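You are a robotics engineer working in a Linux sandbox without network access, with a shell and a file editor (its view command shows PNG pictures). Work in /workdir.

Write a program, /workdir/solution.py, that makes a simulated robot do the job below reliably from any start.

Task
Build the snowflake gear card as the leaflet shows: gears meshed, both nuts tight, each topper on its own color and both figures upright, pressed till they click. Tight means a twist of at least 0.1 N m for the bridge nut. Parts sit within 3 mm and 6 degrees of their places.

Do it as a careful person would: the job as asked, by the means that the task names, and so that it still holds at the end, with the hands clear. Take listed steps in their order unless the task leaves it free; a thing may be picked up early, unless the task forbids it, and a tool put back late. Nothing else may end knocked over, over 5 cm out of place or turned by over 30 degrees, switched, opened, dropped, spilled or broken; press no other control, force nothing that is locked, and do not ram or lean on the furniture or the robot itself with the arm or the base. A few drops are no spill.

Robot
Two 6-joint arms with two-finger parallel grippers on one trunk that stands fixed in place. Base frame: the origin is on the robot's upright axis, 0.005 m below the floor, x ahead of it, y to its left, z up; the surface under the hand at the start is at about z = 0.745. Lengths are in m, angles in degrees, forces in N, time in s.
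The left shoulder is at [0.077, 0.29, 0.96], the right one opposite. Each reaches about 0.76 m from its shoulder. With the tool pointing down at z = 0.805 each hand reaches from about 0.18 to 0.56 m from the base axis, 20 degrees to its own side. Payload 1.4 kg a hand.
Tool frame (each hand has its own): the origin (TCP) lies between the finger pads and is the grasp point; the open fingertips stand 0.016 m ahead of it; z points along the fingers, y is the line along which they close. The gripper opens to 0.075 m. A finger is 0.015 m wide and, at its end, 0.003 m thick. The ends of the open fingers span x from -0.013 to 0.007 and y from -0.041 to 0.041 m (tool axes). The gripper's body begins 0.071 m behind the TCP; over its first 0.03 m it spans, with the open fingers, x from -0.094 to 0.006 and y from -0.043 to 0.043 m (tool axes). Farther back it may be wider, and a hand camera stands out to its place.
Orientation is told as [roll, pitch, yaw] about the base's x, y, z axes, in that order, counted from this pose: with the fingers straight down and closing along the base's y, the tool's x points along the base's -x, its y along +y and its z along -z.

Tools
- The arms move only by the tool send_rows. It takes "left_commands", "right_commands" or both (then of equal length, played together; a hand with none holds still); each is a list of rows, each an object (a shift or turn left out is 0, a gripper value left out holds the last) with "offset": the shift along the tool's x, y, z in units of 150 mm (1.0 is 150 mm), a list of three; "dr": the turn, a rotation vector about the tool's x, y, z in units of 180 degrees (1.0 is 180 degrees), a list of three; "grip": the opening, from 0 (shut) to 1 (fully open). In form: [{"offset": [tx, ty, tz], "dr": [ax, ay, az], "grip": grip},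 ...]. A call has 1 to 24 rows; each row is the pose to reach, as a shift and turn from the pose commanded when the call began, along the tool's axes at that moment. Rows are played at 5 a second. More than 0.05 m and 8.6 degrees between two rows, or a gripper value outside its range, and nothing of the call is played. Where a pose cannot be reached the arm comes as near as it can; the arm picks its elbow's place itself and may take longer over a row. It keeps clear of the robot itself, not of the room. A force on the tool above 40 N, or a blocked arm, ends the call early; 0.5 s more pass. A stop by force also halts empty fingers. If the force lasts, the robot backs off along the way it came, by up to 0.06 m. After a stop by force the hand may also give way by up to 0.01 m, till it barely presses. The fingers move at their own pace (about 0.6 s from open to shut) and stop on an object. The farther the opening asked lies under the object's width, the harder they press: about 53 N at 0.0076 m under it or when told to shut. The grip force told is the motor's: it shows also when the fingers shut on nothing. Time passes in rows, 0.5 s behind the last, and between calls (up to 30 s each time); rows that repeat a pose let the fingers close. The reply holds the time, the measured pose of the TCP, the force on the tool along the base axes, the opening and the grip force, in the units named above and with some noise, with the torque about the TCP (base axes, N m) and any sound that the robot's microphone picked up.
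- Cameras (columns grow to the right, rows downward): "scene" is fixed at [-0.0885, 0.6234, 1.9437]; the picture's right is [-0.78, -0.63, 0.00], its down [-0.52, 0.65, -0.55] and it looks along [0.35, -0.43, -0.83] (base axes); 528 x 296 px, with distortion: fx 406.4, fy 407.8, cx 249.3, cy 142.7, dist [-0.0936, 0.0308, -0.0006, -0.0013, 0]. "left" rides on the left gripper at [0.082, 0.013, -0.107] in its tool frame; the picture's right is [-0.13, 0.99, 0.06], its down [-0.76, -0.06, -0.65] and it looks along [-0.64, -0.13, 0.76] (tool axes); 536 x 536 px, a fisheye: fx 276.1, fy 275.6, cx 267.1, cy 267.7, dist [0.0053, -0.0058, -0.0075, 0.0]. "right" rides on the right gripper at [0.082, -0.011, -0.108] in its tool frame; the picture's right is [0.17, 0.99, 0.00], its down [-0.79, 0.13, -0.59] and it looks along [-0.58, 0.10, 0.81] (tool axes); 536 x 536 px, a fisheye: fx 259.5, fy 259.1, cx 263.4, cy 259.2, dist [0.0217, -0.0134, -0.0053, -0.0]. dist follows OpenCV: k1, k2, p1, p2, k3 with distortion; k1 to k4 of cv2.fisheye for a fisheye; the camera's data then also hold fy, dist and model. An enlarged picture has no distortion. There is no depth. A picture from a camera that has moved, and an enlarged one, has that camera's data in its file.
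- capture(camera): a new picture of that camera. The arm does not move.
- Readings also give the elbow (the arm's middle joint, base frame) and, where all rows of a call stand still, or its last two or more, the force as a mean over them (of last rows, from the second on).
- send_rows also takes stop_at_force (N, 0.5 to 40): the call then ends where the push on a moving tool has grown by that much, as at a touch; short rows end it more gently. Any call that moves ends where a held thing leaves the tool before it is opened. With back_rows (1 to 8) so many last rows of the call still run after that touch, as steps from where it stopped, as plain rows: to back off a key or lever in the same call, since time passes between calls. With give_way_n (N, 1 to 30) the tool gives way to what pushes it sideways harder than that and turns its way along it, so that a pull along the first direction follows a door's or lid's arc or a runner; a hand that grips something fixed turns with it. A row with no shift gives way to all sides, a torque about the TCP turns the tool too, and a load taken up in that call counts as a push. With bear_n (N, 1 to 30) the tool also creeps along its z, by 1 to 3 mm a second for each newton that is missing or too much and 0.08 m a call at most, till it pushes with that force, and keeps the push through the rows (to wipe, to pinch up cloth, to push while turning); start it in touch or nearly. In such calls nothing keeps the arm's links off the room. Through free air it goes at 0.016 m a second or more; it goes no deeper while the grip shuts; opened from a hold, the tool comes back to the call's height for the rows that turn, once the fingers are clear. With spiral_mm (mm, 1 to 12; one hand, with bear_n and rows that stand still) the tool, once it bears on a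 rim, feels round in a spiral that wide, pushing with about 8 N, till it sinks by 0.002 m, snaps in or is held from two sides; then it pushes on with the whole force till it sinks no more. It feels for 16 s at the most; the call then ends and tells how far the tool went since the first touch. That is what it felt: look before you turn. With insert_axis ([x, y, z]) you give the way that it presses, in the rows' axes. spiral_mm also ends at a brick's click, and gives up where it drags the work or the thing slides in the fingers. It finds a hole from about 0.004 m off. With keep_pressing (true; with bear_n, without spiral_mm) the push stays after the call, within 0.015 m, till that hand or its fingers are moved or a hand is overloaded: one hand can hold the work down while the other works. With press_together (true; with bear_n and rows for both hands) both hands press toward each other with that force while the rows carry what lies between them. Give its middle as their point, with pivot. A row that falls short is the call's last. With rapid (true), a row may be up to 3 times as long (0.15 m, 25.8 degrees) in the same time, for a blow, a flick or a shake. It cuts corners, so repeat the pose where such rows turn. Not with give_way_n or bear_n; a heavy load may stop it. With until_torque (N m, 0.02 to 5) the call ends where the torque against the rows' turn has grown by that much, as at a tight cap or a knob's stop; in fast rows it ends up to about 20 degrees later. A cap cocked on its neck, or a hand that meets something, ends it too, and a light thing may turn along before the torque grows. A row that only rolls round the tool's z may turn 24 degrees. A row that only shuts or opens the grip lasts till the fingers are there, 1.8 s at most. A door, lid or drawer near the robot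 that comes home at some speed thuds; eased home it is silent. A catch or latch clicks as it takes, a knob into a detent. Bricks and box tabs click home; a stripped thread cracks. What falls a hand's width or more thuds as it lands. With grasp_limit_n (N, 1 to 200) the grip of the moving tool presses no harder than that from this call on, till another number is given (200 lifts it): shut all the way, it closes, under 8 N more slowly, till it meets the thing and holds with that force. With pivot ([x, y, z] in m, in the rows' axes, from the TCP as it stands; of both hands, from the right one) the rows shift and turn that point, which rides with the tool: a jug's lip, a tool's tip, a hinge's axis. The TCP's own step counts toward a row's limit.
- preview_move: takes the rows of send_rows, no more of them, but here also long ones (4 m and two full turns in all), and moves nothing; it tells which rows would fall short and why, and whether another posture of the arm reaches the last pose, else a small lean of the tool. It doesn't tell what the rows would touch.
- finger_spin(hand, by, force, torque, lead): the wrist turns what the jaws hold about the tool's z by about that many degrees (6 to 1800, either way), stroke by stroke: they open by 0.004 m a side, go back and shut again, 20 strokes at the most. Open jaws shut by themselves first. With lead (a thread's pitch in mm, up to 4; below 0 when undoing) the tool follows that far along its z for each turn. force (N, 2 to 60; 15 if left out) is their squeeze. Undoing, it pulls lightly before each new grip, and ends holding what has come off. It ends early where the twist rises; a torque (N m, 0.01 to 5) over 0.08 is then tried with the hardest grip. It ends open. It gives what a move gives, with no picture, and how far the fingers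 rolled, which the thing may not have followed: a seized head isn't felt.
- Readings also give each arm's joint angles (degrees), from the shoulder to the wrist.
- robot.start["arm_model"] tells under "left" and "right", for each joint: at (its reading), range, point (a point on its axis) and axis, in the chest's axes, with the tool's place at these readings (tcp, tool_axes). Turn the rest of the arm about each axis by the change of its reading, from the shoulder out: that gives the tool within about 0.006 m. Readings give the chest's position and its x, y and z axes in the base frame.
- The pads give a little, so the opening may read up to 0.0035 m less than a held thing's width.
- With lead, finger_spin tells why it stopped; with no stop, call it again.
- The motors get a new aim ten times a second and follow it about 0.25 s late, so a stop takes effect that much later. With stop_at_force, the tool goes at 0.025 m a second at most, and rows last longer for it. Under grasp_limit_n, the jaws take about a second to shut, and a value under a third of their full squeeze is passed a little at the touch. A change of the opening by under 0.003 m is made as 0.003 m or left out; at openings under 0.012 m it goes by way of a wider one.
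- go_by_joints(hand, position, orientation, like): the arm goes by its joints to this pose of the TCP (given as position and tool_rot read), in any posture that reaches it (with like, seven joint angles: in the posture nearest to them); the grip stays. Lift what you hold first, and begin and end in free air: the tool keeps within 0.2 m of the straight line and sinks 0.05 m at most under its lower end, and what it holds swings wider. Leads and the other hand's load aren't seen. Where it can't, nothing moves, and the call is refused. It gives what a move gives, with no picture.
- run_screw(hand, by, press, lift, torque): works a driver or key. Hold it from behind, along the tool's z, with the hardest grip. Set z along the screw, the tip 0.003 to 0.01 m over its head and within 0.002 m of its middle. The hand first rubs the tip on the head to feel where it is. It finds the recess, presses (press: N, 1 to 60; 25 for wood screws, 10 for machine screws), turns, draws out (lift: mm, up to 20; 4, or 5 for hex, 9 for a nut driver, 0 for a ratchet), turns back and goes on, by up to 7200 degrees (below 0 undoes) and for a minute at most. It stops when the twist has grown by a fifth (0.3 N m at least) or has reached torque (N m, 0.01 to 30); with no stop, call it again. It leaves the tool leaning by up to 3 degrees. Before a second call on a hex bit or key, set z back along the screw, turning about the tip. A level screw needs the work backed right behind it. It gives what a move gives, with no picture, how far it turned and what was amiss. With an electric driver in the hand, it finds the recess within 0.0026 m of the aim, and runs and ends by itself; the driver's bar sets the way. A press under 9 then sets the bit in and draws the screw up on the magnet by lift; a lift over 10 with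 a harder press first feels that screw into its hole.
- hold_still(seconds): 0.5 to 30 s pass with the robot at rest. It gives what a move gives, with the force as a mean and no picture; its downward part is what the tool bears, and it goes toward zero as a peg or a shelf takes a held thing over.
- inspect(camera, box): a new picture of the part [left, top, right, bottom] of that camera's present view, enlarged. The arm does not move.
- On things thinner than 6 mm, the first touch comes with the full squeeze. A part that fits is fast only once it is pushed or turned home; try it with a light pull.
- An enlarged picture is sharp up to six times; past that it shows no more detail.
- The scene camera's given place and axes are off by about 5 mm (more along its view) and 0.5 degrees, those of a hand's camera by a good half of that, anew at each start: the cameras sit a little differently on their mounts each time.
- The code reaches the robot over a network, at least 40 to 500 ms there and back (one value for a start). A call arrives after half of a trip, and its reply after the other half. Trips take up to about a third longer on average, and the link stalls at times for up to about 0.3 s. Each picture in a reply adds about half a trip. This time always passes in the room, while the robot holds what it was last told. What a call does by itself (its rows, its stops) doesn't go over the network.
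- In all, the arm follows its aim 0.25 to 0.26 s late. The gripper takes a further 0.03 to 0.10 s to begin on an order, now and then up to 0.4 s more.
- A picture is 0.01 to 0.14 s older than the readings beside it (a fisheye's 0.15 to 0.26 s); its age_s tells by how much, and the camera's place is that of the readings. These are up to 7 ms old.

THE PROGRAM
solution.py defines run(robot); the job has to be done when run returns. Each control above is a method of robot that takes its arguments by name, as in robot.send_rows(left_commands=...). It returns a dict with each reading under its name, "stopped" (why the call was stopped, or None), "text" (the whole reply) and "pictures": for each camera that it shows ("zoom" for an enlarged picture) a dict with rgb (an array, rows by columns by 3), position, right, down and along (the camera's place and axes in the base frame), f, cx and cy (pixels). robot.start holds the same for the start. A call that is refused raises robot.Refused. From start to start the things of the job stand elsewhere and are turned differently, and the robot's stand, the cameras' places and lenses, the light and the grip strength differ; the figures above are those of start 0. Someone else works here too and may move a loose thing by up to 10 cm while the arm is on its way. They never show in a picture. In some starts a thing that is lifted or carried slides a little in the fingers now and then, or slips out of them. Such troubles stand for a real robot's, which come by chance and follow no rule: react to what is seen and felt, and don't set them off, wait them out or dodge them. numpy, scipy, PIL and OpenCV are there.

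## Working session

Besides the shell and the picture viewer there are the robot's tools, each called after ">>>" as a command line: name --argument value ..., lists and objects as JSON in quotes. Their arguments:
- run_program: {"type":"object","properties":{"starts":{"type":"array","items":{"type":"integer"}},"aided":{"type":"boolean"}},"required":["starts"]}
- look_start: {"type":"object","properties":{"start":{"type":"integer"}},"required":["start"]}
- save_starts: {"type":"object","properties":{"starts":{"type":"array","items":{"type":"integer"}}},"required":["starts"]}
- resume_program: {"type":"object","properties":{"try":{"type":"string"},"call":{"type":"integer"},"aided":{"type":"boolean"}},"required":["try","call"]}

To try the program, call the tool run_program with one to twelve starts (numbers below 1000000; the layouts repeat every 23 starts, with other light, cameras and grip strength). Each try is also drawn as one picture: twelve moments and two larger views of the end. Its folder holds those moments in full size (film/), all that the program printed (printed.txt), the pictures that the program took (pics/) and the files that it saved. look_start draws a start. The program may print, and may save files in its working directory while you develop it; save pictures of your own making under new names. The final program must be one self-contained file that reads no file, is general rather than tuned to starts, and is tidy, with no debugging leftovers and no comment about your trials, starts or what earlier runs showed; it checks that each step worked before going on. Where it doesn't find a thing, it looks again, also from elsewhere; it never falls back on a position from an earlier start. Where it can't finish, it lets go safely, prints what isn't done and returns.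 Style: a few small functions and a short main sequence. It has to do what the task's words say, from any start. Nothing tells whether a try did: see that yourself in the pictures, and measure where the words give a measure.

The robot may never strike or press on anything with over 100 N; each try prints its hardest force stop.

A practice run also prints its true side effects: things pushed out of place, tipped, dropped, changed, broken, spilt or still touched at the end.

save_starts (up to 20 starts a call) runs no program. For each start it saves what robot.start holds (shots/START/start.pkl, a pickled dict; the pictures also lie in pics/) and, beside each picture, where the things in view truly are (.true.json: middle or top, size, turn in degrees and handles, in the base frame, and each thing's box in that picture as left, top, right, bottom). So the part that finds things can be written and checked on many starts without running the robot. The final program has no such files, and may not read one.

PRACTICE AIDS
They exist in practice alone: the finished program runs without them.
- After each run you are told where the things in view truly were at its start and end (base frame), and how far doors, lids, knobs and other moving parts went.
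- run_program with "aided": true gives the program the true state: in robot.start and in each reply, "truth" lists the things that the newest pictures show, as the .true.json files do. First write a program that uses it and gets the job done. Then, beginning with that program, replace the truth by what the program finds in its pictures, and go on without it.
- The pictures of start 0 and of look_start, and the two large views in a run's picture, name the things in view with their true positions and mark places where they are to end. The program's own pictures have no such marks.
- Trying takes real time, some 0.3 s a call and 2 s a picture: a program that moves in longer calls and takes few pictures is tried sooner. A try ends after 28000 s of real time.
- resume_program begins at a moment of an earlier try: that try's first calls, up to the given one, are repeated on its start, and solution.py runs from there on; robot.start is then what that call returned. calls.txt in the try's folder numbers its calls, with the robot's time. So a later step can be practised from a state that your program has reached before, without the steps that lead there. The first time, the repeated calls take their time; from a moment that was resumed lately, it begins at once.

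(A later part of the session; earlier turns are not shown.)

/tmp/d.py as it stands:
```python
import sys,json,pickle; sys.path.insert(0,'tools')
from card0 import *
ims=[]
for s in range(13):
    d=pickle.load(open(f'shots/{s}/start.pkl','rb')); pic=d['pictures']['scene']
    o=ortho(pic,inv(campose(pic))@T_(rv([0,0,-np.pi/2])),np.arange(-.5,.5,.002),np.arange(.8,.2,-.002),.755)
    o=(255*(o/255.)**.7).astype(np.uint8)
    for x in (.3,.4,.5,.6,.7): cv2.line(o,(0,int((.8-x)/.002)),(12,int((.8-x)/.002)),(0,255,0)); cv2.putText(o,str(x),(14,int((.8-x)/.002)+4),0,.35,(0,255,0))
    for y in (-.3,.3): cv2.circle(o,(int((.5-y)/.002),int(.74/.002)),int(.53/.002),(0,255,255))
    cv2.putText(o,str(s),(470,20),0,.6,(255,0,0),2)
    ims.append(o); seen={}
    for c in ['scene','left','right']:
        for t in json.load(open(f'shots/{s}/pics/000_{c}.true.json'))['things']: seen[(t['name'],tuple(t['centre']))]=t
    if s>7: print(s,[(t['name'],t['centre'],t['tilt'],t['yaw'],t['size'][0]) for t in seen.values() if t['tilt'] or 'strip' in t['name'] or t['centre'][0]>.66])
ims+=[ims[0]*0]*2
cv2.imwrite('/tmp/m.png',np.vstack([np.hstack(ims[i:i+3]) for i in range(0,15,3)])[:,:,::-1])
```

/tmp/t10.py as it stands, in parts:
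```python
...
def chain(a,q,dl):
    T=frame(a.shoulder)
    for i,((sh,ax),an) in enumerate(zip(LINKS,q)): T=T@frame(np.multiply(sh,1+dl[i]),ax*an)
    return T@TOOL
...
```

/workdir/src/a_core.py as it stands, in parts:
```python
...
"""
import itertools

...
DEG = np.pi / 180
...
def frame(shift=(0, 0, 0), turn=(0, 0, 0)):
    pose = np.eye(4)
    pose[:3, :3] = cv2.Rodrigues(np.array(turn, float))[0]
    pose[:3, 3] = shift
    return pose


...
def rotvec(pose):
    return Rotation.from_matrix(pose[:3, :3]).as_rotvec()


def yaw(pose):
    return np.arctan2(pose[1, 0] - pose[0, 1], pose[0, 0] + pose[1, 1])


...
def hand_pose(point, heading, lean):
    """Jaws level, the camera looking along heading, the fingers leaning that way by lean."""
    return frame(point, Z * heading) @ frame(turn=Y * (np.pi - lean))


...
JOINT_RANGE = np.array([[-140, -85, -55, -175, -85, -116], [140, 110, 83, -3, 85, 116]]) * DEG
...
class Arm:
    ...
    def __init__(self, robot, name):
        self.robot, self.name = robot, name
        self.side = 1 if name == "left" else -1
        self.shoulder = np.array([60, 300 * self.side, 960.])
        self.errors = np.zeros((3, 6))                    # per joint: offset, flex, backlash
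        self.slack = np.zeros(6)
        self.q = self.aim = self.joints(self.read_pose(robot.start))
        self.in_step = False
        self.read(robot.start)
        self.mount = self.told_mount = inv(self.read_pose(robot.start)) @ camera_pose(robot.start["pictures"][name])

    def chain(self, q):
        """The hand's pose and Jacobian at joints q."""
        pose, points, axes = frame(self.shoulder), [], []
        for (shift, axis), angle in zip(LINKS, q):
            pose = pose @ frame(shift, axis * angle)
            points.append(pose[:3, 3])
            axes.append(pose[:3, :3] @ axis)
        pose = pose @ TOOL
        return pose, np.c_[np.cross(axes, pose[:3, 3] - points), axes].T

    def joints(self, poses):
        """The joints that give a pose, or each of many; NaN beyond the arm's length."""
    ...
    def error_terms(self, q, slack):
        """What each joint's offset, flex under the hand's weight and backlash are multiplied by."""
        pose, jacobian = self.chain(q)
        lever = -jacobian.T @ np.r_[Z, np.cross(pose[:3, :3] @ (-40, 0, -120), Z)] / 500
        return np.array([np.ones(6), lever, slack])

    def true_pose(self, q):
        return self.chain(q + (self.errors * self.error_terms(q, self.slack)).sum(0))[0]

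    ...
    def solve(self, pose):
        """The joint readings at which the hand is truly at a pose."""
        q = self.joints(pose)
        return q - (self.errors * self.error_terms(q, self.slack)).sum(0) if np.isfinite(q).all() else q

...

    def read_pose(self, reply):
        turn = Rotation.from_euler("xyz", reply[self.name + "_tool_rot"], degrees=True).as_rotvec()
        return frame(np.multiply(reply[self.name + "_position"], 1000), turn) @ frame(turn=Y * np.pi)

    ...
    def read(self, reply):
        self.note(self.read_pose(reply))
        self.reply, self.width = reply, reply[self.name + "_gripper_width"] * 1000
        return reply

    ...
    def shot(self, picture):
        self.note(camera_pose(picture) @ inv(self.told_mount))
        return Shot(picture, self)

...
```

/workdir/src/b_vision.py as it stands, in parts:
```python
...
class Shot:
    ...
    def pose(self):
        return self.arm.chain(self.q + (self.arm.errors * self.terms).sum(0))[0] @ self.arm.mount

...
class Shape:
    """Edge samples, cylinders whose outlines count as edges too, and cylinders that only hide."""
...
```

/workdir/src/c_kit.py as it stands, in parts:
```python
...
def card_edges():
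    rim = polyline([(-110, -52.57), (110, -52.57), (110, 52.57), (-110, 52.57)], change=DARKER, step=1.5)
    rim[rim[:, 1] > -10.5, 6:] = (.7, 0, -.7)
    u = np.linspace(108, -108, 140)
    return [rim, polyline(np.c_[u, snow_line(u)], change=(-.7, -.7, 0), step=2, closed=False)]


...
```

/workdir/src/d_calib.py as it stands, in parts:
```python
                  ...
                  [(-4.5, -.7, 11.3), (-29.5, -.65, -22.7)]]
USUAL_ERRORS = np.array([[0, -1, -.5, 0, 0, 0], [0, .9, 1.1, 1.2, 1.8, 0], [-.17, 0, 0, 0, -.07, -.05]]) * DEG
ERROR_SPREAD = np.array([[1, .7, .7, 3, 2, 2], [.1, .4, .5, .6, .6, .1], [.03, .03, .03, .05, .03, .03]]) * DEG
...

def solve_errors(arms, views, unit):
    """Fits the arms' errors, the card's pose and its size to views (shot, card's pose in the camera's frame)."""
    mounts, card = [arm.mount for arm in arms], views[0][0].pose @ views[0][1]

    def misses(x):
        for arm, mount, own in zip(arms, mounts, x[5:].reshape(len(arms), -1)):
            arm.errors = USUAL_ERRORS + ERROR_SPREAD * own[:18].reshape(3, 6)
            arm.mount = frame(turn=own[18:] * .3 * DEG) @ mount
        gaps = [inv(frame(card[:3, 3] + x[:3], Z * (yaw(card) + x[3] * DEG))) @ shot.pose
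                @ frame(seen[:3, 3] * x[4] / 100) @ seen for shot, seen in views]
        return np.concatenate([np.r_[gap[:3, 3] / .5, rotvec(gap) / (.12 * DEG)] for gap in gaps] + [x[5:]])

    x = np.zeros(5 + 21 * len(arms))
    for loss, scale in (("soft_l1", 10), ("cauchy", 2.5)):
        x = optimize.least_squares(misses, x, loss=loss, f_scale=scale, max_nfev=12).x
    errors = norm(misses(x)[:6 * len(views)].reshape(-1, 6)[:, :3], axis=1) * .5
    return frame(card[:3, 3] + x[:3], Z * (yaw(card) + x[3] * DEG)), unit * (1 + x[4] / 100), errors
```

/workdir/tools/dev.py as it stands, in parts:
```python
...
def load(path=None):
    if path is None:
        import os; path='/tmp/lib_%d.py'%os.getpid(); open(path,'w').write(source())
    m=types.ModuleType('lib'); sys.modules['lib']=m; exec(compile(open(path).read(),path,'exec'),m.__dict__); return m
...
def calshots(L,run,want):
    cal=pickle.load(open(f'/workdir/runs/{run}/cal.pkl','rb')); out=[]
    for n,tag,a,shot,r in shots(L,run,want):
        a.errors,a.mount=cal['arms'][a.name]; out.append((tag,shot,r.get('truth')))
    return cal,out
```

```bash
cd /workdir && cat runs/015_start5/log.txt
```

```text
6|12 [-28.  47. -21. -45. -24. -52.] 1.00 [-6.3 -1.   0.1] [-0.   0.1 -0.1] [0.4937, 0.0292, 0.8494] lag [-0.3 -0.8  0.3  0.2 -0.3 -0.3] dq [-0.  -0.   0.2  0.1  0.  -0.1]
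8|13 [-28.  48. -24. -43. -23. -52.] 0.99 [-7.  -1.5 -1. ] [-0.1  0.4 -0.2] [0.4992, 0.0272, 0.8556] lag [-0.1  1.4 -1.3  1.2  0.4  0.2] dq [ 0.1 -0.1  0.2  0.1  0.  -0.1]
10|14 [-28.  50. -28. -40. -22. -51.] 0.99 [-6.6 -1.5 -0.6] [-0.1  0.3 -0.2] [0.5032, 0.0286, 0.8577] lag [ 0.   1.1 -1.   0.9  0.4  0.1] dq [-0.  -0.1  0.2  0.1  0.  -0.1]
12|16 [-28.  51. -32. -37. -21. -51.] 1.00 [-6.  -1.8 -1.1] [-0.1  0.3 -0.2] [0.5062, 0.0299, 0.8598] lag [-0.3  1.2 -1.2  0.9  0.4  0.3] dq [ 0.  -0.1  0.1  0.   0.1 -0.1]
14|17 [-28.  54. -37. -33. -20. -51.] 0.99 [-3.4 -1.1 -0.7] [-0.   0.  -0.1] [0.5095, 0.0299, 0.8629] lag [-0.3  0.6 -0.1  0.1  0.7  0.3] dq [ 0.  -0.1  0.2  0.   0.  -0.2]
16|18 [-29.  55. -41. -30. -18. -51.] 1.00 [-1.  -0.9 -0.4] [-0.  -0.  -0.1] [0.5122, 0.0312, 0.8659] lag [-0.3  0.4  0.3 -0.1  0.4  0.3] dq [ 0.1 -0.1  0.2 -0.   0.  -0.1]
18|20 [-29.  56. -44. -28. -18. -50.] 0.99 [ 0.1 -0.2 -0.5] [ 0. -0. -0.] [0.5135, 0.0326, 0.8686] lag [-0.3  1.1 -1.   0.9  0.7  0.3] dq [ 0.1 -0.1  0.4 -0.  -0.  -0.1]
20|21 [-29.  58. -47. -25. -16. -50.] 0.99 [ 2.2  0.1 -0.5] [ 0. -0.  0.] [0.5142, 0.0343, 0.8711] lag [-0.4  1.2 -1.3  1.   0.6  0.2] dq [ 0.1 -0.1  0.2  0.1  0.  -0.1]
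22|23 [-29.  60. -52. -22. -15. -50.] 0.98 [4.5 0.6 0.1] [ 0.  -0.   0.1] [0.5154, 0.0353, 0.8737] lag [-0.3  0.9 -0.9  0.9  0.6  0.3] dq [-0.  -0.3  0.6 -0.2  0.  -0.1]
24|24 [-29.  60. -52. -21. -15. -50.] 0.98 [ 4.9  0.8 -0.1] [ 0.1 -0.2  0.1] [0.5157, 0.0361, 0.8737] lag [-0.1  0.7 -0.4  0.4  0.5 -0.2] dq [ 0.  -0.2  0.3 -0.1  0.1 -0.1]
26|25 [-31.  60. -52. -21. -15. -50.] 0.99 [3.8 0.3 1.2] [ 0.  -0.   0.1] [0.5033, 0.0225, 0.871] lag [-0.3 -0.  -0.   0.1  0.3  0.1] dq [ 0.1 -0.2  0.4 -0.  -0.  -0.1]
28|27 [-33.  60. -52. -22. -15. -50.] 0.99 [ 4.2 -0.6  0.8] [-0.1 -0.1  0.1] [0.498, 0.003, 0.8731] lag [-0.2 -0.  -0.7  0.6 -0.3 -0.2] dq [ 0.1 -0.2  0.4 -0.1 -0.  -0.1]
30|28 [-35.  60. -53. -21. -15. -50.] 0.99 [ 3.7 -0.3  0. ] [-0.1  0.   0.1] [0.486, -0.0122, 0.8783] lag [-0.1  0.1  0.4  0.   0.   0.1] dq [ 0.  -0.1  0.2  0.1 -0.  -0.1]
32|30 [-37.  60. -52. -21. -15. -50.] 0.99 [ 2.8 -0.4  0.2] [-0.1 -0.4  0.1] [0.474, -0.0245, 0.8683] lag [-0.3  0.3  0.2  0.1 -0.  -0.3] dq [-0.  -0.2  0.5 -0.1  0.  -0.1]
34|31 [-39.  60. -53. -21. -15. -50.] 1.00 [3.3 0.2 1.5] [-0.2 -0.3  0.1] [0.4621, -0.0389, 0.8738] lag [-0.2 -1.2  0.1  0.   0.3  0. ] dq [ 0.  -0.2  0.5 -0.   0.1 -0.1]
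36|32 [-41.  60. -52. -21. -15. -50.] 1.00 [ 2.2 -0.5  1.3] [-0.2 -0.3  0.1] [0.4495, -0.0535, 0.8713] lag [-0.2 -1.1  0.3 -0.1 -0.1 -0.3] dq [ 0.  -0.2  0.5 -0.1  0.  -0.1]
38|34 [-43.  60. -52. -21. -15. -50.] 1.00 [ 1.7 -0.3  1.7] [-0.3 -0.2  0.1] [0.4375, -0.0657, 0.8733] lag [-0.2 -0.8 -0.6  0.4  0.2  0.1] dq [ 0.  -0.2  0.4 -0.1  0.1 -0.1]
40|35 [-45.  60. -53. -20. -15. -50.] 0.99 [ 2.1 -0.3  1. ] [-0.3 -0.3  0.1] [0.4244, -0.0806, 0.8754] lag [-0.2  0.4  0.4 -0.2 -0.2 -0.2] dq [-0.  -0.2  0.3  0.  -0.  -0.1]
42|36 [-45.  60. -52. -21. -15. -50.] 0.99 [2.1 0.1 1.9] [-0.3 -0.3  0.1] [0.4261, -0.0787, 0.8729] lag [ 0.1 -1.1  0.6 -0.2  0.5  0.2] dq [ 0.  -0.2  0.5 -0.1 -0.  -0. ]
44|38 [-41.  60. -51. -21. -15. -50.] 1.00 [ 1.3 -0.6  1.5] [-0.3 -0.2  0.1] [0.4479, -0.0515, 0.8704] lag [ 0.2 -0.6 -0.8  0.7  0.2 -0.1] dq [ 0.1 -0.1  0.4 -0.  -0.  -0.1]
46|40 [-37.  60. -52. -21. -15. -50.] 0.99 [ 3.2 -0.1  0.8] [-0.2 -0.5  0.1] [0.47, -0.0271, 0.872] lag [ 0.2  0.6 -0.6  0.2 -0.3  0.2] dq [ 0.  -0.1  0.3  0.   0.1 -0.1]
48|41 [-34.  60. -52. -21. -15. -50.] 0.99 [ 4.2 -0.5  1.3] [-0.2 -0.3  0.1] [0.4953, -0.0011, 0.8741] lag [ 0.2 -1.1  0.  -0.   0.1 -0.1] dq [ 0.1 -0.2  0.5 -0.2  0.  -0.1]
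50|43 [-30.  60. -52. -20. -15. -50.] 0.99 [4.4 0.  0.8] [-0.  -0.3  0.1] [0.51, 0.0291, 0.8749] lag [ 0.2 -0.9  0.9 -0.2 -0.4  0.2] dq [ 0.1 -0.1  0.4 -0.1  0.  -0.1]
52|44 [-26.  60. -51. -22. -15. -50.] 0.99 [5.4 0.9 0.1] [ 0.1 -0.2  0.1] [0.5271, 0.0576, 0.8705] lag [ 0.3 -0.6 -0.1  0.2 -0.2 -0.2] dq [-0.  -0.3  0.5 -0.1  0.  -0.1]
54|46 [-22.  60. -53. -20. -15. -50.] 1.00 [ 6.   1.2 -0. ] [ 0.1 -0.   0.1] [0.5441, 0.0909, 0.8774] lag [ 0.1 -1.   0.6 -0.2  0.2  0.3] dq [ 0.  -0.3  0.6 -0.2  0.  -0.2]
56|48 [-19.  60. -52. -21. -15. -50.] 1.00 [ 6.2  1.6 -0.8] [ 0.2 -0.1  0.1] [0.5564, 0.1209, 0.8744] lag [ 0.2 -0.8  0.4 -0.  -0.2 -0.1] dq [ 0.  -0.2  0.5 -0.2  0.1 -0.1]
58|49 [-15.  60. -52. -21. -15. -50.] 1.00 [ 5.7  1.4 -1.5] [0.  0.1 0.1] [0.5639, 0.1553, 0.8724] lag [0.2 0.6 0.1 0.1 0.1 0.1] dq [-0.  -0.3  0.5 -0.1  0.  -0.1]
60|50 [-15.  60. -53. -21. -15. -50.] 1.00 [ 7.3  1.4 -1.1] [ 0.2 -0.1  0. ] [0.5698, 0.151, 0.8813] lag [ 0.  -0.8  1.  -0.5 -0.3 -0.3] dq [ 0.  -0.1  0.3 -0.   0.  -0.1]
62|52 [-15.  59. -48. -24. -16. -50.] 1.00 [ 4.9  1.7 -1.3] [ 0.2 -0.1  0. ] [0.5648, 0.1512, 0.8689] lag [ 0.3 -1.3  0.7 -0.5 -0.4 -0.3] dq [ 0.  -0.2  0.5 -0.1 -0.  -0.1]
64|53 [-15.  57. -44. -27. -17. -50.] 1.00 [ 2.9  1.6 -1. ] [ 0.2 -0.   0. ] [0.5629, 0.1476, 0.8649] lag [ 0.2 -1.2  0.4 -0.3 -0.3 -0.5] dq [ 0.1 -0.2  0.3 -0.1  0.  -0.1]
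66|54 [-15.  56. -41. -30. -18. -51.] 1.00 [ 0.6  0.7 -1.4] [ 0.1  0.1 -0.1] [0.562, 0.1457, 0.8626] lag [ 0.2 -1.3  0.8 -0.6 -0.5 -0.5] dq [ 0.1 -0.   0.2  0.   0.  -0.2]
68|56 [-15.  54. -36. -33. -19. -51.] 1.00 [-1.1  0.8 -0.9] [ 0.1 -0.  -0. ] [0.5592, 0.1412, 0.8599] lag [ 0.1 -1.   0.3 -0.1 -0.5 -0.3] dq [ 0.  -0.1  0.1  0.  -0.  -0.1]
70|58 [-15.  53. -33. -35. -20. -51.] 1.00 [-2.6  0.2 -1.2] [ 0.1  0.2 -0.1] [0.5572, 0.1406, 0.8565] lag [ 0.3 -1.6  1.3 -0.9 -0.8 -0.4] dq [ 0.  -0.1  0.3 -0.   0.  -0.1]
72|59 [-15.  50. -29. -39. -22. -52.] 1.00 [-5.1 -0.6 -1.4] [ 0.1  0.2 -0.2] [0.553, 0.1383, 0.8531] lag [ 0.2 -1.1  0.2 -0.1 -0.5 -0.3] dq [-0.  -0.1  0.2  0.   0.1 -0.1]
74|60 [-15.  49. -25. -42. -22. -52.] 1.00 [-5.4 -0.7 -1.2] [ 0.1  0.2 -0.2] [0.5491, 0.1351, 0.8508] lag [ 0.1 -1.1  0.3 -0.2 -0.8 -0.4] dq [ 0.1 -0.   0.2  0.1  0.1 -0.2]
76|62 [-15.  47. -21. -45. -24. -52.] 1.00 [-5.8 -0.5 -1.2] [ 0.1  0.2 -0.2] [0.5454, 0.134, 0.8484] lag [ 0.1 -1.2  0.5 -0.2 -0.3 -0.3] dq [ 0.1 -0.1  0.1  0.1  0.  -0.1]
```

```bash
cd /workdir && cp runs/014_start5/cal.pkl runs/015_start5/ && cat > /tmp/t13.py <<'E'
import sys; sys.path.insert(0,'/workdir/tools')
from dev import *
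L=load(); from lib import *
V=pickle.load(open('/tmp/V.pkl','rb'))
def go(s,side,K0=None,mode=0,more=False):
    cal,S=calshots(L,f'014_start{s}',lambda t:t[0]=='cal'); C=cal['card']
    W=[(sh,T) for (t,sh,_),(T,share) in zip(S,V[s]) if sh.arm.side==side and share>.8]; a=W[0][0].arm
    if more: W+=[(sh,fit(sh,Shape(card_edges()),inv(sh.pose)@C,cal['unit'],(24,16,12,8,4,2,2))[0]) for t,sh,_ in calshots(L,'015_start5',lambda t:1)[1]]
    qr=a.joints(hand_pose((350,300*side,900),0,0))
    def f(x):
        E=USUAL_ERRORS+ERROR_SPREAD*x[5:23].reshape(3,6); M=frame(turn=x[23:26]*.3*DEG)@a.mount
        f.c0=(a.chain(qr)[0]-a.chain(qr+(E*a.error_terms(qr,0*qr)).sum(0))[0])[:3,3]
        c=f.c=f.c0+x[26:29]*6; K=f.K=K0 or .3+x[29]*.2
        Ki=inv(frame(C[:3,3]+x[:3],Z*(yaw(C)+x[3]*DEG))); g=[]
        for sh,T in W:
            q=sh.q+(E*sh.terms).sum(0); P,J=a.chain(q); d=np.linalg.solve(a.chain(sh.q)[1],np.r_[c,0,0,0])
            if mode==0: P=frame(c*min(1,K/norm(d)))@P
            if mode==1: P=a.chain(q+d*min(1,K/norm(d)))[0]
            if mode==2: P=frame(c*min(1,(sh.q[2]+1.33)/K/2.5))@P
            g.append(Ki@P@M@frame(T[:3,3]*x[4]/100)@T)
        return np.concatenate([np.r_[p[:3,3]/.5,rotvec(p)/(.12*DEG)] for p in g]+[x[5:]])
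    r=optimize.least_squares(f,np.zeros(30),method='lm',ftol=1e-3); x=r.x; f(x)
    e=r.fun[:6*len(W)].reshape(-1,6)
    print(s,side,mode,'cost %.0f'%(2*r.cost),'mm %.2f deg %.2f'%(np.sqrt((e[:,:3]**2).sum(1).mean())*.5,np.sqrt((e[:,3:]**2).sum(1).mean())*.12),'card',(C[:3,3]+x[:3]).round(1),x[3:5],'off',((USUAL_ERRORS+ERROR_SPREAD*x[5:23].reshape(3,6))[0]/DEG).round(1),'c',f.c.round(1),f.c0.round(1),'K %.2f'%f.K)
for m in(0,1,2): go(5,1,None,m,True); go(4,1,None,m); go(10,-1,None,m); go(12,1,None,m)
E
python /tmp/t13.py
```

```text
5 1 0 cost 2113 mm 3.07 deg 0.25 card [492.2 -16.3 740.4] [-0.59  0.98] off [-0.   1.2 -4.6  7.9  1.4 -1.2] c [  7.8  -4.9 -16.4] [  7.8  -4.9 -16.4] K 0.30
4 1 0 cost 480 mm 2.90 deg 0.22 card [504.3  -3.6 751.4] [-2.    1.04] off [ 0.  -1.3 -0.9  6.1 -1.4  2. ] c [ 20.1   5.5 -11. ] [ 20.1   5.5 -11. ] K 0.30
10 -1 0 cost 190 mm 1.76 deg 0.17 card [539.2 -18.  747.8] [ 0.54 -0.31] off [-0.  -0.3 -2.1  4.5 -0.3  2.7] c [ 9.5  2.9 -7.9] [ 9.5  2.9 -7.9] K 0.30
12 1 0 cost 113 mm 1.33 deg 0.14 card [426.1 -93.5 758.3] [1.75 0.03] off [ 0.  -1.   0.5 -5.8 -0.9  0.1] c [-19.5   2.5   6.5] [-19.5   2.5   6.5] K 0.30
5 1 1 cost 449 mm 1.00 deg 0.27 card [493.8  -8.2 749.6] [-0.68 -0.48] off [-0.6 -1.7  1.1  3.6  1.4 -0.6] c [26.2  2.5  2. ] [22.  -1.8 -2.4] K 0.28
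4 1 1 cost 130 mm 1.06 deg 0.28 card [502.3   1.  762.6] [-2.22 -0.18] off [-0.5 -1.4  0.5  4.4 -1.1  2.6] c [26.6 11.3  4.1] [23.5  7.6 -4.6] K 0.29
10 -1 1 cost 72 mm 0.93 deg 0.17 card [540.2 -21.7 754.6] [ 0.58 -0.65] off [ 0.3 -0.9  0.2  2.8 -0.4  2.2] c [18.5 -1.2  3.2] [15.8  1.2 -1.4] K 0.23
12 1 1 cost 119 mm 1.34 deg 0.15 card [441.9 -98.5 758.4] [2.65 0.02] off [ 0.9 -1.   0.5 -5.8 -0.7  0.1] c [-9.6 -8.3  6.3] [-19.4  -2.5   6.4] K 0.30
5 1 2 cost 397 mm 0.99 deg 0.22 card [491. -10. 753.] [-1.46  0.45] off [-0.6 -2.2  1.1  4.1  1.4 -0.2] c [23.3  2.8  2.9] [23.1 -1.4 -5. ] K 0.32
4 1 2 cost 227 mm 1.81 deg 0.23 card [500.1  -2.7 759.8] [-2.4   1.36] off [-0.3 -1.2 -0.   5.  -1.3  2.6] c [20.2  9.7  2.6] [22.   7.2 -6.4] K 0.26
10 -1 2 cost 58 mm 0.78 deg 0.16 card [535.4 -20.2 754.1] [ 0.72 -0.13] off [ 0.5 -0.6 -0.4  3.2 -0.3  2.1] c [12.1 -2.9  2.5] [14.1  0.4 -2.8] K 0.32
12 1 2 cost 71 mm 0.94 deg 0.14 card [430.6 -95.4 768.1] [2.3  0.25] off [ 0.3 -1.   0.3 -5.5 -0.8  0.2] c [-17.7  -1.8  15. ] [-19.    0.7   5.2] K 0.24
```

```bash
cd /workdir && python - <<'E'
s=open('/tmp/t13.py').read()
s=s.replace("K0 or .3+x[29]*.2","K0+x[29]*K0*.5")
s=s.replace("            g.append(","""            wr=(a.chain(sh.q)[0]@inv(TOOL))[:3,3]+c-a.shoulder; pt=sh.q[1:4].sum(); dist=np.hypot(np.hypot(*wr[:2])-20+73.9*np.sin(pt),wr[2]+73.9*np.cos(pt))
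            if mode==3: P=frame(c*min(1,1-(dist-516+K)/(50+20*x[30])))@P
            if mode==4: P=frame(c*min(1,K/abs(d[2]))**(1+x[30]*.5))@P
            if mode==5: P=frame(c-c/norm(c)*max(0,dist-516+K)*(.4+.3*x[30]))@P
            g.append(""").replace("np.zeros(30),","X0,").replace("    r=optimize","    X0=np.zeros(31); X0[8]=np.mean([(a.joints(C@inv(T)@inv(a.mount))-sh.q)[1:4].sum() for sh,T in W])/3/DEG\n    r=optimize").replace("'K %.2f'%f.K)","'K %.2f'%f.K,x[30].round(1)); return e")
s=s[:s.index('for m in(0,1,2)')]+"for m,K in((0,.2),(4,.17),(3,20),(5,20)):\n    e=go(5,1,K,m,True); go(4,1,K,m); go(10,-1,K,m); go(12,1,K,m)\n    if m==4: print((e[:,:3]*.5).round(1).T)\n"
open('/tmp/t13.py','w').write(s)
E
python /tmp/t13.py
```

```text
5 1 0 cost 408 mm 0.96 deg 0.25 card [488.2 -19.8 750.4] [-2.03 -0.05] off [-1.8 -1.5  0.4  4.   1.3 -0.5] c [25.   2.3  1.6] [20.1  4.6 -4.2] K 0.26 0.0
4 1 0 cost 110 mm 0.98 deg 0.24 card [509.   -0.5 764.4] [-2.22  0.29] off [-0.4 -1.2 -0.2  4.8 -1.3  2.7] c [30.1 11.3  5.5] [21.3  7.8 -6.1] K 0.34 0.0
10 -1 0 cost 70 mm 0.93 deg 0.15 card [544.3 -17.3 756.3] [ 1.11 -0.33] off [ 0.7 -0.8 -0.2  3.1 -0.3  2.2] c [22.2 -0.7  4.1] [14.7 -0.5 -2.6] K 0.30 0.0
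12 1 0 cost 41 mm 0.62 deg 0.13 card [431.1 -93.4 764.2] [1.76 0.32] off [-0.  -0.9 -0.2 -4.9 -0.8  0.4] c [-15.2   3.5   9.3] [-19.4   3.    3.1] K 0.14 0.0
5 1 4 cost 402 mm 0.95 deg 0.25 card [482.6 -20.7 749.6] [-2.08  0.01] off [-1.9 -1.5  0.4  4.   1.3 -0.4] c [19.4  1.8  1.2] [19.9  4.8 -3.9] K 0.17 1.0
4 1 4 cost 105 mm 0.96 deg 0.24 card [503.2  -0.7 764.2] [-2.05  0.33] off [-0.2 -1.1 -0.2  4.9 -1.3  2.7] c [23.3  9.6  5. ] [21.5  6.8 -6.3] K 0.21 0.6
10 -1 4 cost 63 mm 0.84 deg 0.15 card [542.3 -17.6 756.4] [ 1.06 -0.22] off [ 0.7 -0.8 -0.2  3.2 -0.3  2. ] c [20.3 -1.1  4.1] [15.  -0.5 -2.8] K 0.24 1.4
12 1 4 cost 41 mm 0.62 deg 0.13 card [429.9 -93.3 764.5] [1.74 0.31] off [-0.1 -0.9 -0.2 -4.9 -0.8  0.4] c [-16.4   3.7   9.8] [-19.5   3.    3.2] K 0.12 -0.3
[[-0.8 -0.  -1.1  0.2 -0.7  0.   0.3  0.5  0.2 -0.2 -0.8  0.4  0.4  0.4  0.5  0.8  0.4  0.5  0.1 -0.2 -0.3 -0.4 -0.1  0.6  0.3  0.3 -0.1  0.4  0.   0.1 -0.2  0.3  0.4  0.6  0.6 -0.1 -0.4 -0.5 -0.6 -0.3 -0.7 -0.8 -0.2
  -0.6 -0.1  0.4  0.3  0.1]
 [ 0.2 -0.3  0.4  0.   0.8 -0.2 -0.1 -0.5 -0.5 -0.1  0.2  0.5  0.2 -0.3  0.2  0.3  0.1  0.  -0.1 -0.   0.1  0.3 -0.2  0.2 -0.3 -0.4  0.5 -0.2  0.4  0.3  0.9 -0.2  0.  -0.1 -0.3  0.1  0.  -0.2 -0.5  0.3 -0.3 -0.2 -0.9
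  -0.4 -0.3 -0.4  0.6  0.2]
 [ 0.7 -0.3 -0.5 -0.3  0.3  0.4  0.9 -0.1 -0.6  0.2  0.   0.6  0.7 -0.6 -0.2 -0.7 -0.5 -0.3 -0.5 -0.6 -0.3 -0.4  0.9  0.5 -0.3 -0.1  1.3  1.1  1.6  0.7  1.7  1.4  0.5  1.   0.6 -0.  -0.2 -0.7 -1.8 -1.1 -1.1 -0.6 -0.9
  -0.3 -0.6 -0.6 -0.3 -0.4]]
5 1 3 cost 384 mm 0.94 deg 0.23 card [489.8 -10.9 750.7] [-1.17  0.37] off [-0.6 -1.6  0.5  4.2  1.3 -0.1] c [20.4  3.3  1.6] [20.5 -1.  -4.8] K 20.20 -0.1
4 1 3 cost 150 mm 1.21 deg 0.24 card [513.6   2.4 763. ] [-2.75  0.97] off [-0.9 -1.2 -0.3  5.1 -1.3  2.9] c [36.6 18.7  4.4] [21.3 10.2 -7. ] K -1.92 -0.0
10 -1 3 cost 55 mm 0.76 deg 0.15 card [535.9 -20.1 754.4] [0.94 0.01] off [ 0.5 -0.6 -0.6  3.4 -0.3  2.1] c [12.3 -3.5  2.4] [13.7  0.1 -3.5] K 19.78 -0.5
12 1 3 cost 113 mm 1.33 deg 0.14 card [426.1 -93.5 758.3] [1.75 0.03] off [-0.  -1.   0.5 -5.8 -0.9  0.1] c [-19.5   2.5   6.5] [-19.5   2.5   6.5] K 20.00 0.0
5 1 5 cost 384 mm 0.94 deg 0.23 card [489.5 -10.9 750.6] [-1.18  0.37] off [-0.6 -1.6  0.5  4.2  1.3 -0.1] c [20.1  3.2  1.6] [20.5 -1.  -4.8] K 20.47 0.1
4 1 5 cost 152 mm 1.22 deg 0.24 card [513.4   2.3 762.7] [-2.75  0.97] off [-0.9 -1.1 -0.3  5.1 -1.3  2.9] c [36.3 18.6  4.2] [21.3 10.1 -6.9] K -1.47 1.4
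10 -1 5 cost 54 mm 0.76 deg 0.15 card [534.1 -19.9 753.9] [0.92 0.03] off [ 0.5 -0.6 -0.6  3.4 -0.3  2.2] c [10.4 -3.   2. ] [13.7  0.3 -3.5] K 21.16 -0.2
12 1 5 cost 113 mm 1.33 deg 0.14 card [426.1 -93.5 758.3] [1.75 0.03] off [-0.  -1.   0.5 -5.8 -0.9  0.1] c [-19.5   2.5   6.5] [-19.5   2.5   6.5] K 20.00 0.0
```

```bash
cd /workdir && python - <<'E'
s=open('src/a_core.py').read()
old=s[s.index('    def true_pose(self, q):'):s.index('    def read_pose')]
new='''    def drift_at(self, q):
        """The hand lies a fixed way from where its joints put it, but less so as the elbow straightens."""
        outward = abs(self.drift[0] * np.cos(q[..., :1]) + self.drift[1] * np.sin(q[..., :1])) + 1e-6
        return self.drift * np.minimum(1, self.fade * np.sin((q[..., 2:3] + 1.33) / 2) / outward)

    def true_pose(self, q, terms=None):
        terms = self.error_terms(q, self.slack) if terms is None else terms
        return frame(self.drift_at(q)) @ self.chain(q + (self.errors * terms).sum(0), False)

    @property
    def pose(self):
        return self.true_pose(self.q)

    def readings(self, poses, error):
        drift, moved = self.drift, poses.copy()
        for _ in range(8):
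            moved[..., :3, 3] = poses[..., :3, 3] - drift
            q = self.joints(moved) - error
            drift, before = self.drift_at(q), drift
            if not (abs(drift - before) > .02).any():
                break
        return q

    def solve(self, pose):
        """The joint readings at which the hand is truly at a pose."""
        q = self.readings(pose, np.array([1, .5, 0]) @ self.errors)
        return self.readings(pose, (self.errors * self.error_terms(q, self.slack)).sum(0)) if np.isfinite(q).all() else q

    def margin(self, poses):
        """How far the joints stay from their limits at each pose; negative where it is out of reach."""
        q = self.readings(poses, np.array([1, .5, 0]) @ self.errors)
        return np.nan_to_num(np.minimum(q - JOINT_RANGE[0], JOINT_RANGE[1] - q).min(-1), nan=-1)

'''
s=s.replace(old,new)
s=s.replace('''    def chain(self, q):
        """The hand's pose and Jacobian at joints q."""''','''    def chain(self, q, jacobian=True):
        """The hand's pose, and the Jacobian, at joints q."""''')
s=s.replace("return pose, np.c_[np.cross(axes, pose[:3, 3] - points), axes].T","return (pose, np.c_[np.cross(axes, pose[:3, 3] - points), axes].T) if jacobian else pose")
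s=s.replace("        self.slack = np.zeros(6)\n","        self.slack, self.drift, self.fade = np.zeros(6), np.zeros(3), 50\n")
for a in ('aim','self.aim'): s=s.replace('self.chain(%s)[0]'%a,'self.chain(%s, False)'%a)
open('src/a_core.py','w').write(s)
s=open('src/b_vision.py').read()
s=s.replace("return self.arm.chain(self.q + (self.arm.errors * self.terms).sum(0))[0] @ self.arm.mount","return self.arm.true_pose(self.q, self.terms) @ self.arm.mount")
open('src/b_vision.py','w').write(s)
s=open('src/d_calib.py').read()
old=s[s.index('def solve_errors'):]
new='''def set_errors(arm, mount, x):
    """Gives the arm the errors x, each counted in its usual spread."""
    arm.errors, arm.drift = USUAL_ERRORS + ERROR_SPREAD * x[:18].reshape(3, 6), np.zeros(3)
    arm.drift = (arm.chain(MID_POSTURE, False) - arm.true_pose(MID_POSTURE))[:3, 3] + 5 * x[18:21]
    arm.mount, arm.fade = frame(turn=x[21:24] * .3 * DEG) @ mount, 48 * np.exp(x[24] / 4)


def solve_errors(arms, views, unit):
    """Fits the arms' errors, the card's pose and its size to views (shot, card's pose in the camera's frame)."""
    mounts, first = [arm.mount for arm in arms], views[0][0].pose @ views[0][1]

    def card(x):
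        return frame(first[:3, 3] + 5 * x[:3], Z * (yaw(first) + x[3] * DEG))

    @functools.lru_cache(4)
    def arm_misses(n, x):
        set_errors(arms[n], mounts[n], (x := np.array(x))[5:])
        gaps = inv(card(x)) @ [shot.pose @ frame(seen[:3, 3] * x[4] / 100) @ seen for shot, seen in views if shot.arm is arms[n]]
        return np.c_[gaps[:, :3, 3] / .6, Rotation.from_matrix(gaps[:, :3, :3]).as_rotvec() / (.15 * DEG)]

    def misses(x):
        return np.vstack([arm_misses(n, (*x[:5], *own)) for n, own in enumerate(x[5:].reshape(2, -1))])

    x = np.zeros(55)
    for loss, scale in (("soft_l1", 20), ("cauchy", 3)):
        x = optimize.least_squares(lambda x: np.r_[misses(x).ravel(), x[5:]], x, loss=loss, f_scale=scale,
                                   max_nfev=15, ftol=.003, x_scale=10).x
    arm_misses.cache_clear()
    return card(x), unit * (1 + x[4] / 100), norm(misses(x)[:, :3], axis=1) * .6


'''
s=s.replace(old,new).replace("USUAL_ERRORS =","MID_POSTURE = np.array([0, 18, 18, -36, 0, 0]) * DEG\nUSUAL_ERRORS =",1)
open('src/d_calib.py','w').write(s)
s=open('src/a_core.py').read().replace("import itertools","import functools\nimport itertools"); open('src/a_core.py','w').write(s)
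s=open('tools/dev.py').read().replace("a.errors,a.mount=cal['arms'][a.name];","setcal(a,cal);")
s+='''def setcal(a,cal):
    for k,v in zip(('errors','mount','drift','fade'),cal['arms'][a.name]): setattr(a,k,v)
def getcal(arms): return {a.name:(a.errors,a.mount,a.drift,a.fade) for a in arms}
'''
open('tools/dev.py','w').write(s)
E
cat > /tmp/t14.py <<'E'
import sys; sys.path.insert(0,'/workdir/tools')
from dev import *
L=load(); from lib import *
V=pickle.load(open('/tmp/V.pkl','rb'))
import os,shutil
for s in range(13):
    p=f'runs/014_start{s}/cal.pkl'
    if os.path.exists(p+'.0'): shutil.copy(p+'.0',p)
    else: shutil.copy(p,p+'.0')
    cal,S=calshots(L,f'014_start{s}',lambda t:t[0]=='cal'); arms=[S[0][1].arm,S[-1][1].arm]
    for a in arms: a.errors=0*a.errors
    t=time.time()
    C,u,m=solve_errors(arms,[(sh,T) for (t_,sh,_),(T,share) in zip(S,V[s]) if share>.8],cal['unit'])
    k=[t['size'][0] for t in arms[0].robot.start['truth'] if 'strip' in t['name']][0]/.22*1.0165
    print(s,C[:3,3],'%.4f'%(u/k),'med %.2f max %.2f'%(np.median(m),m.max()),[(a.drift.round(),round(a.fade)) for a in arms],'%.1fs'%(time.time()-t))
    pickle.dump(dict(card=C,unit=u,arms=getcal(arms)),open(p,'wb'))
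E
python /tmp/t14.py
```

```text
0 [490.87  55.74 759.15] 0.9971 med 0.38 max 1.32 [(array([-10.,   6.,   1.]), 46), (array([6., 6., 1.]), 48)] 1.3s
1 [464.32 -18.64 749.85] 1.0000 med 0.73 max 1.48 [(array([11.,  2., -7.]), 48), (array([-8.,  5.,  1.]), 48)] 1.0s
2 [537.55 -17.84 763.88] 0.9974 med 0.60 max 2.76 [(array([-8.,  3.,  1.]), 48), (array([10.,  9.,  2.]), 45)] 0.9s
3 [546.43   7.07 753.87] 0.9960 med 0.63 max 1.32 [(array([-8.,  0., -2.]), 48), (array([-8.,  4., -0.]), 48)] 0.8s
4 [504.56   2.16 761.69] 1.0013 med 0.77 max 1.82 [(array([23., 12.,  3.]), 46), (array([ 3., 12.,  8.]), 48)] 1.2s
5 [494.03 -10.84 747.57] 0.9971 med 0.57 max 1.22 [(array([23.,  4.,  0.]), 47), (array([6., 9., 0.]), 48)] 1.0s
6 [537.84  16.25 757.91] 0.9986 med 0.58 max 1.98 [(array([-7.,  3., -0.]), 48), (array([-14.,   6.,   1.]), 42)] 1.1s
7 [496.86  66.62 757.73] 0.9970 med 0.58 max 1.48 [(array([-8., -1.,  1.]), 48), (array([0., 1., 1.]), 48)] 0.7s
8 [415.47  60.61 748.14] 0.9955 med 0.88 max 1.73 [(array([-11.,  -1.,   1.]), 48), (array([ 4.,  5., -2.]), 48)] 0.8s
9 [480.83  10.44 749.14] 0.9969 med 0.40 max 0.94 [(array([-1.,  1., -2.]), 48), (array([-2., -3., -0.]), 48)] 0.5s
10 [542.34 -19.55 752.69] 0.9982 med 0.65 max 1.41 [(array([ 6., -6.,  0.]), 48), (array([19., -2.,  2.]), 47)] 0.7s
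11 [416.65  42.91 761.67] 0.9979 med 0.39 max 1.04 [(array([-3.,  0.,  0.]), 48), (array([ 7., -0., -2.]), 48)] 0.7s
12 [430.5  -92.34 762.11] 0.9989 med 0.53 max 2.22 [(array([-18.,   1.,  10.]), 49), (array([8., 0., 2.]), 48)] 0.9s
```

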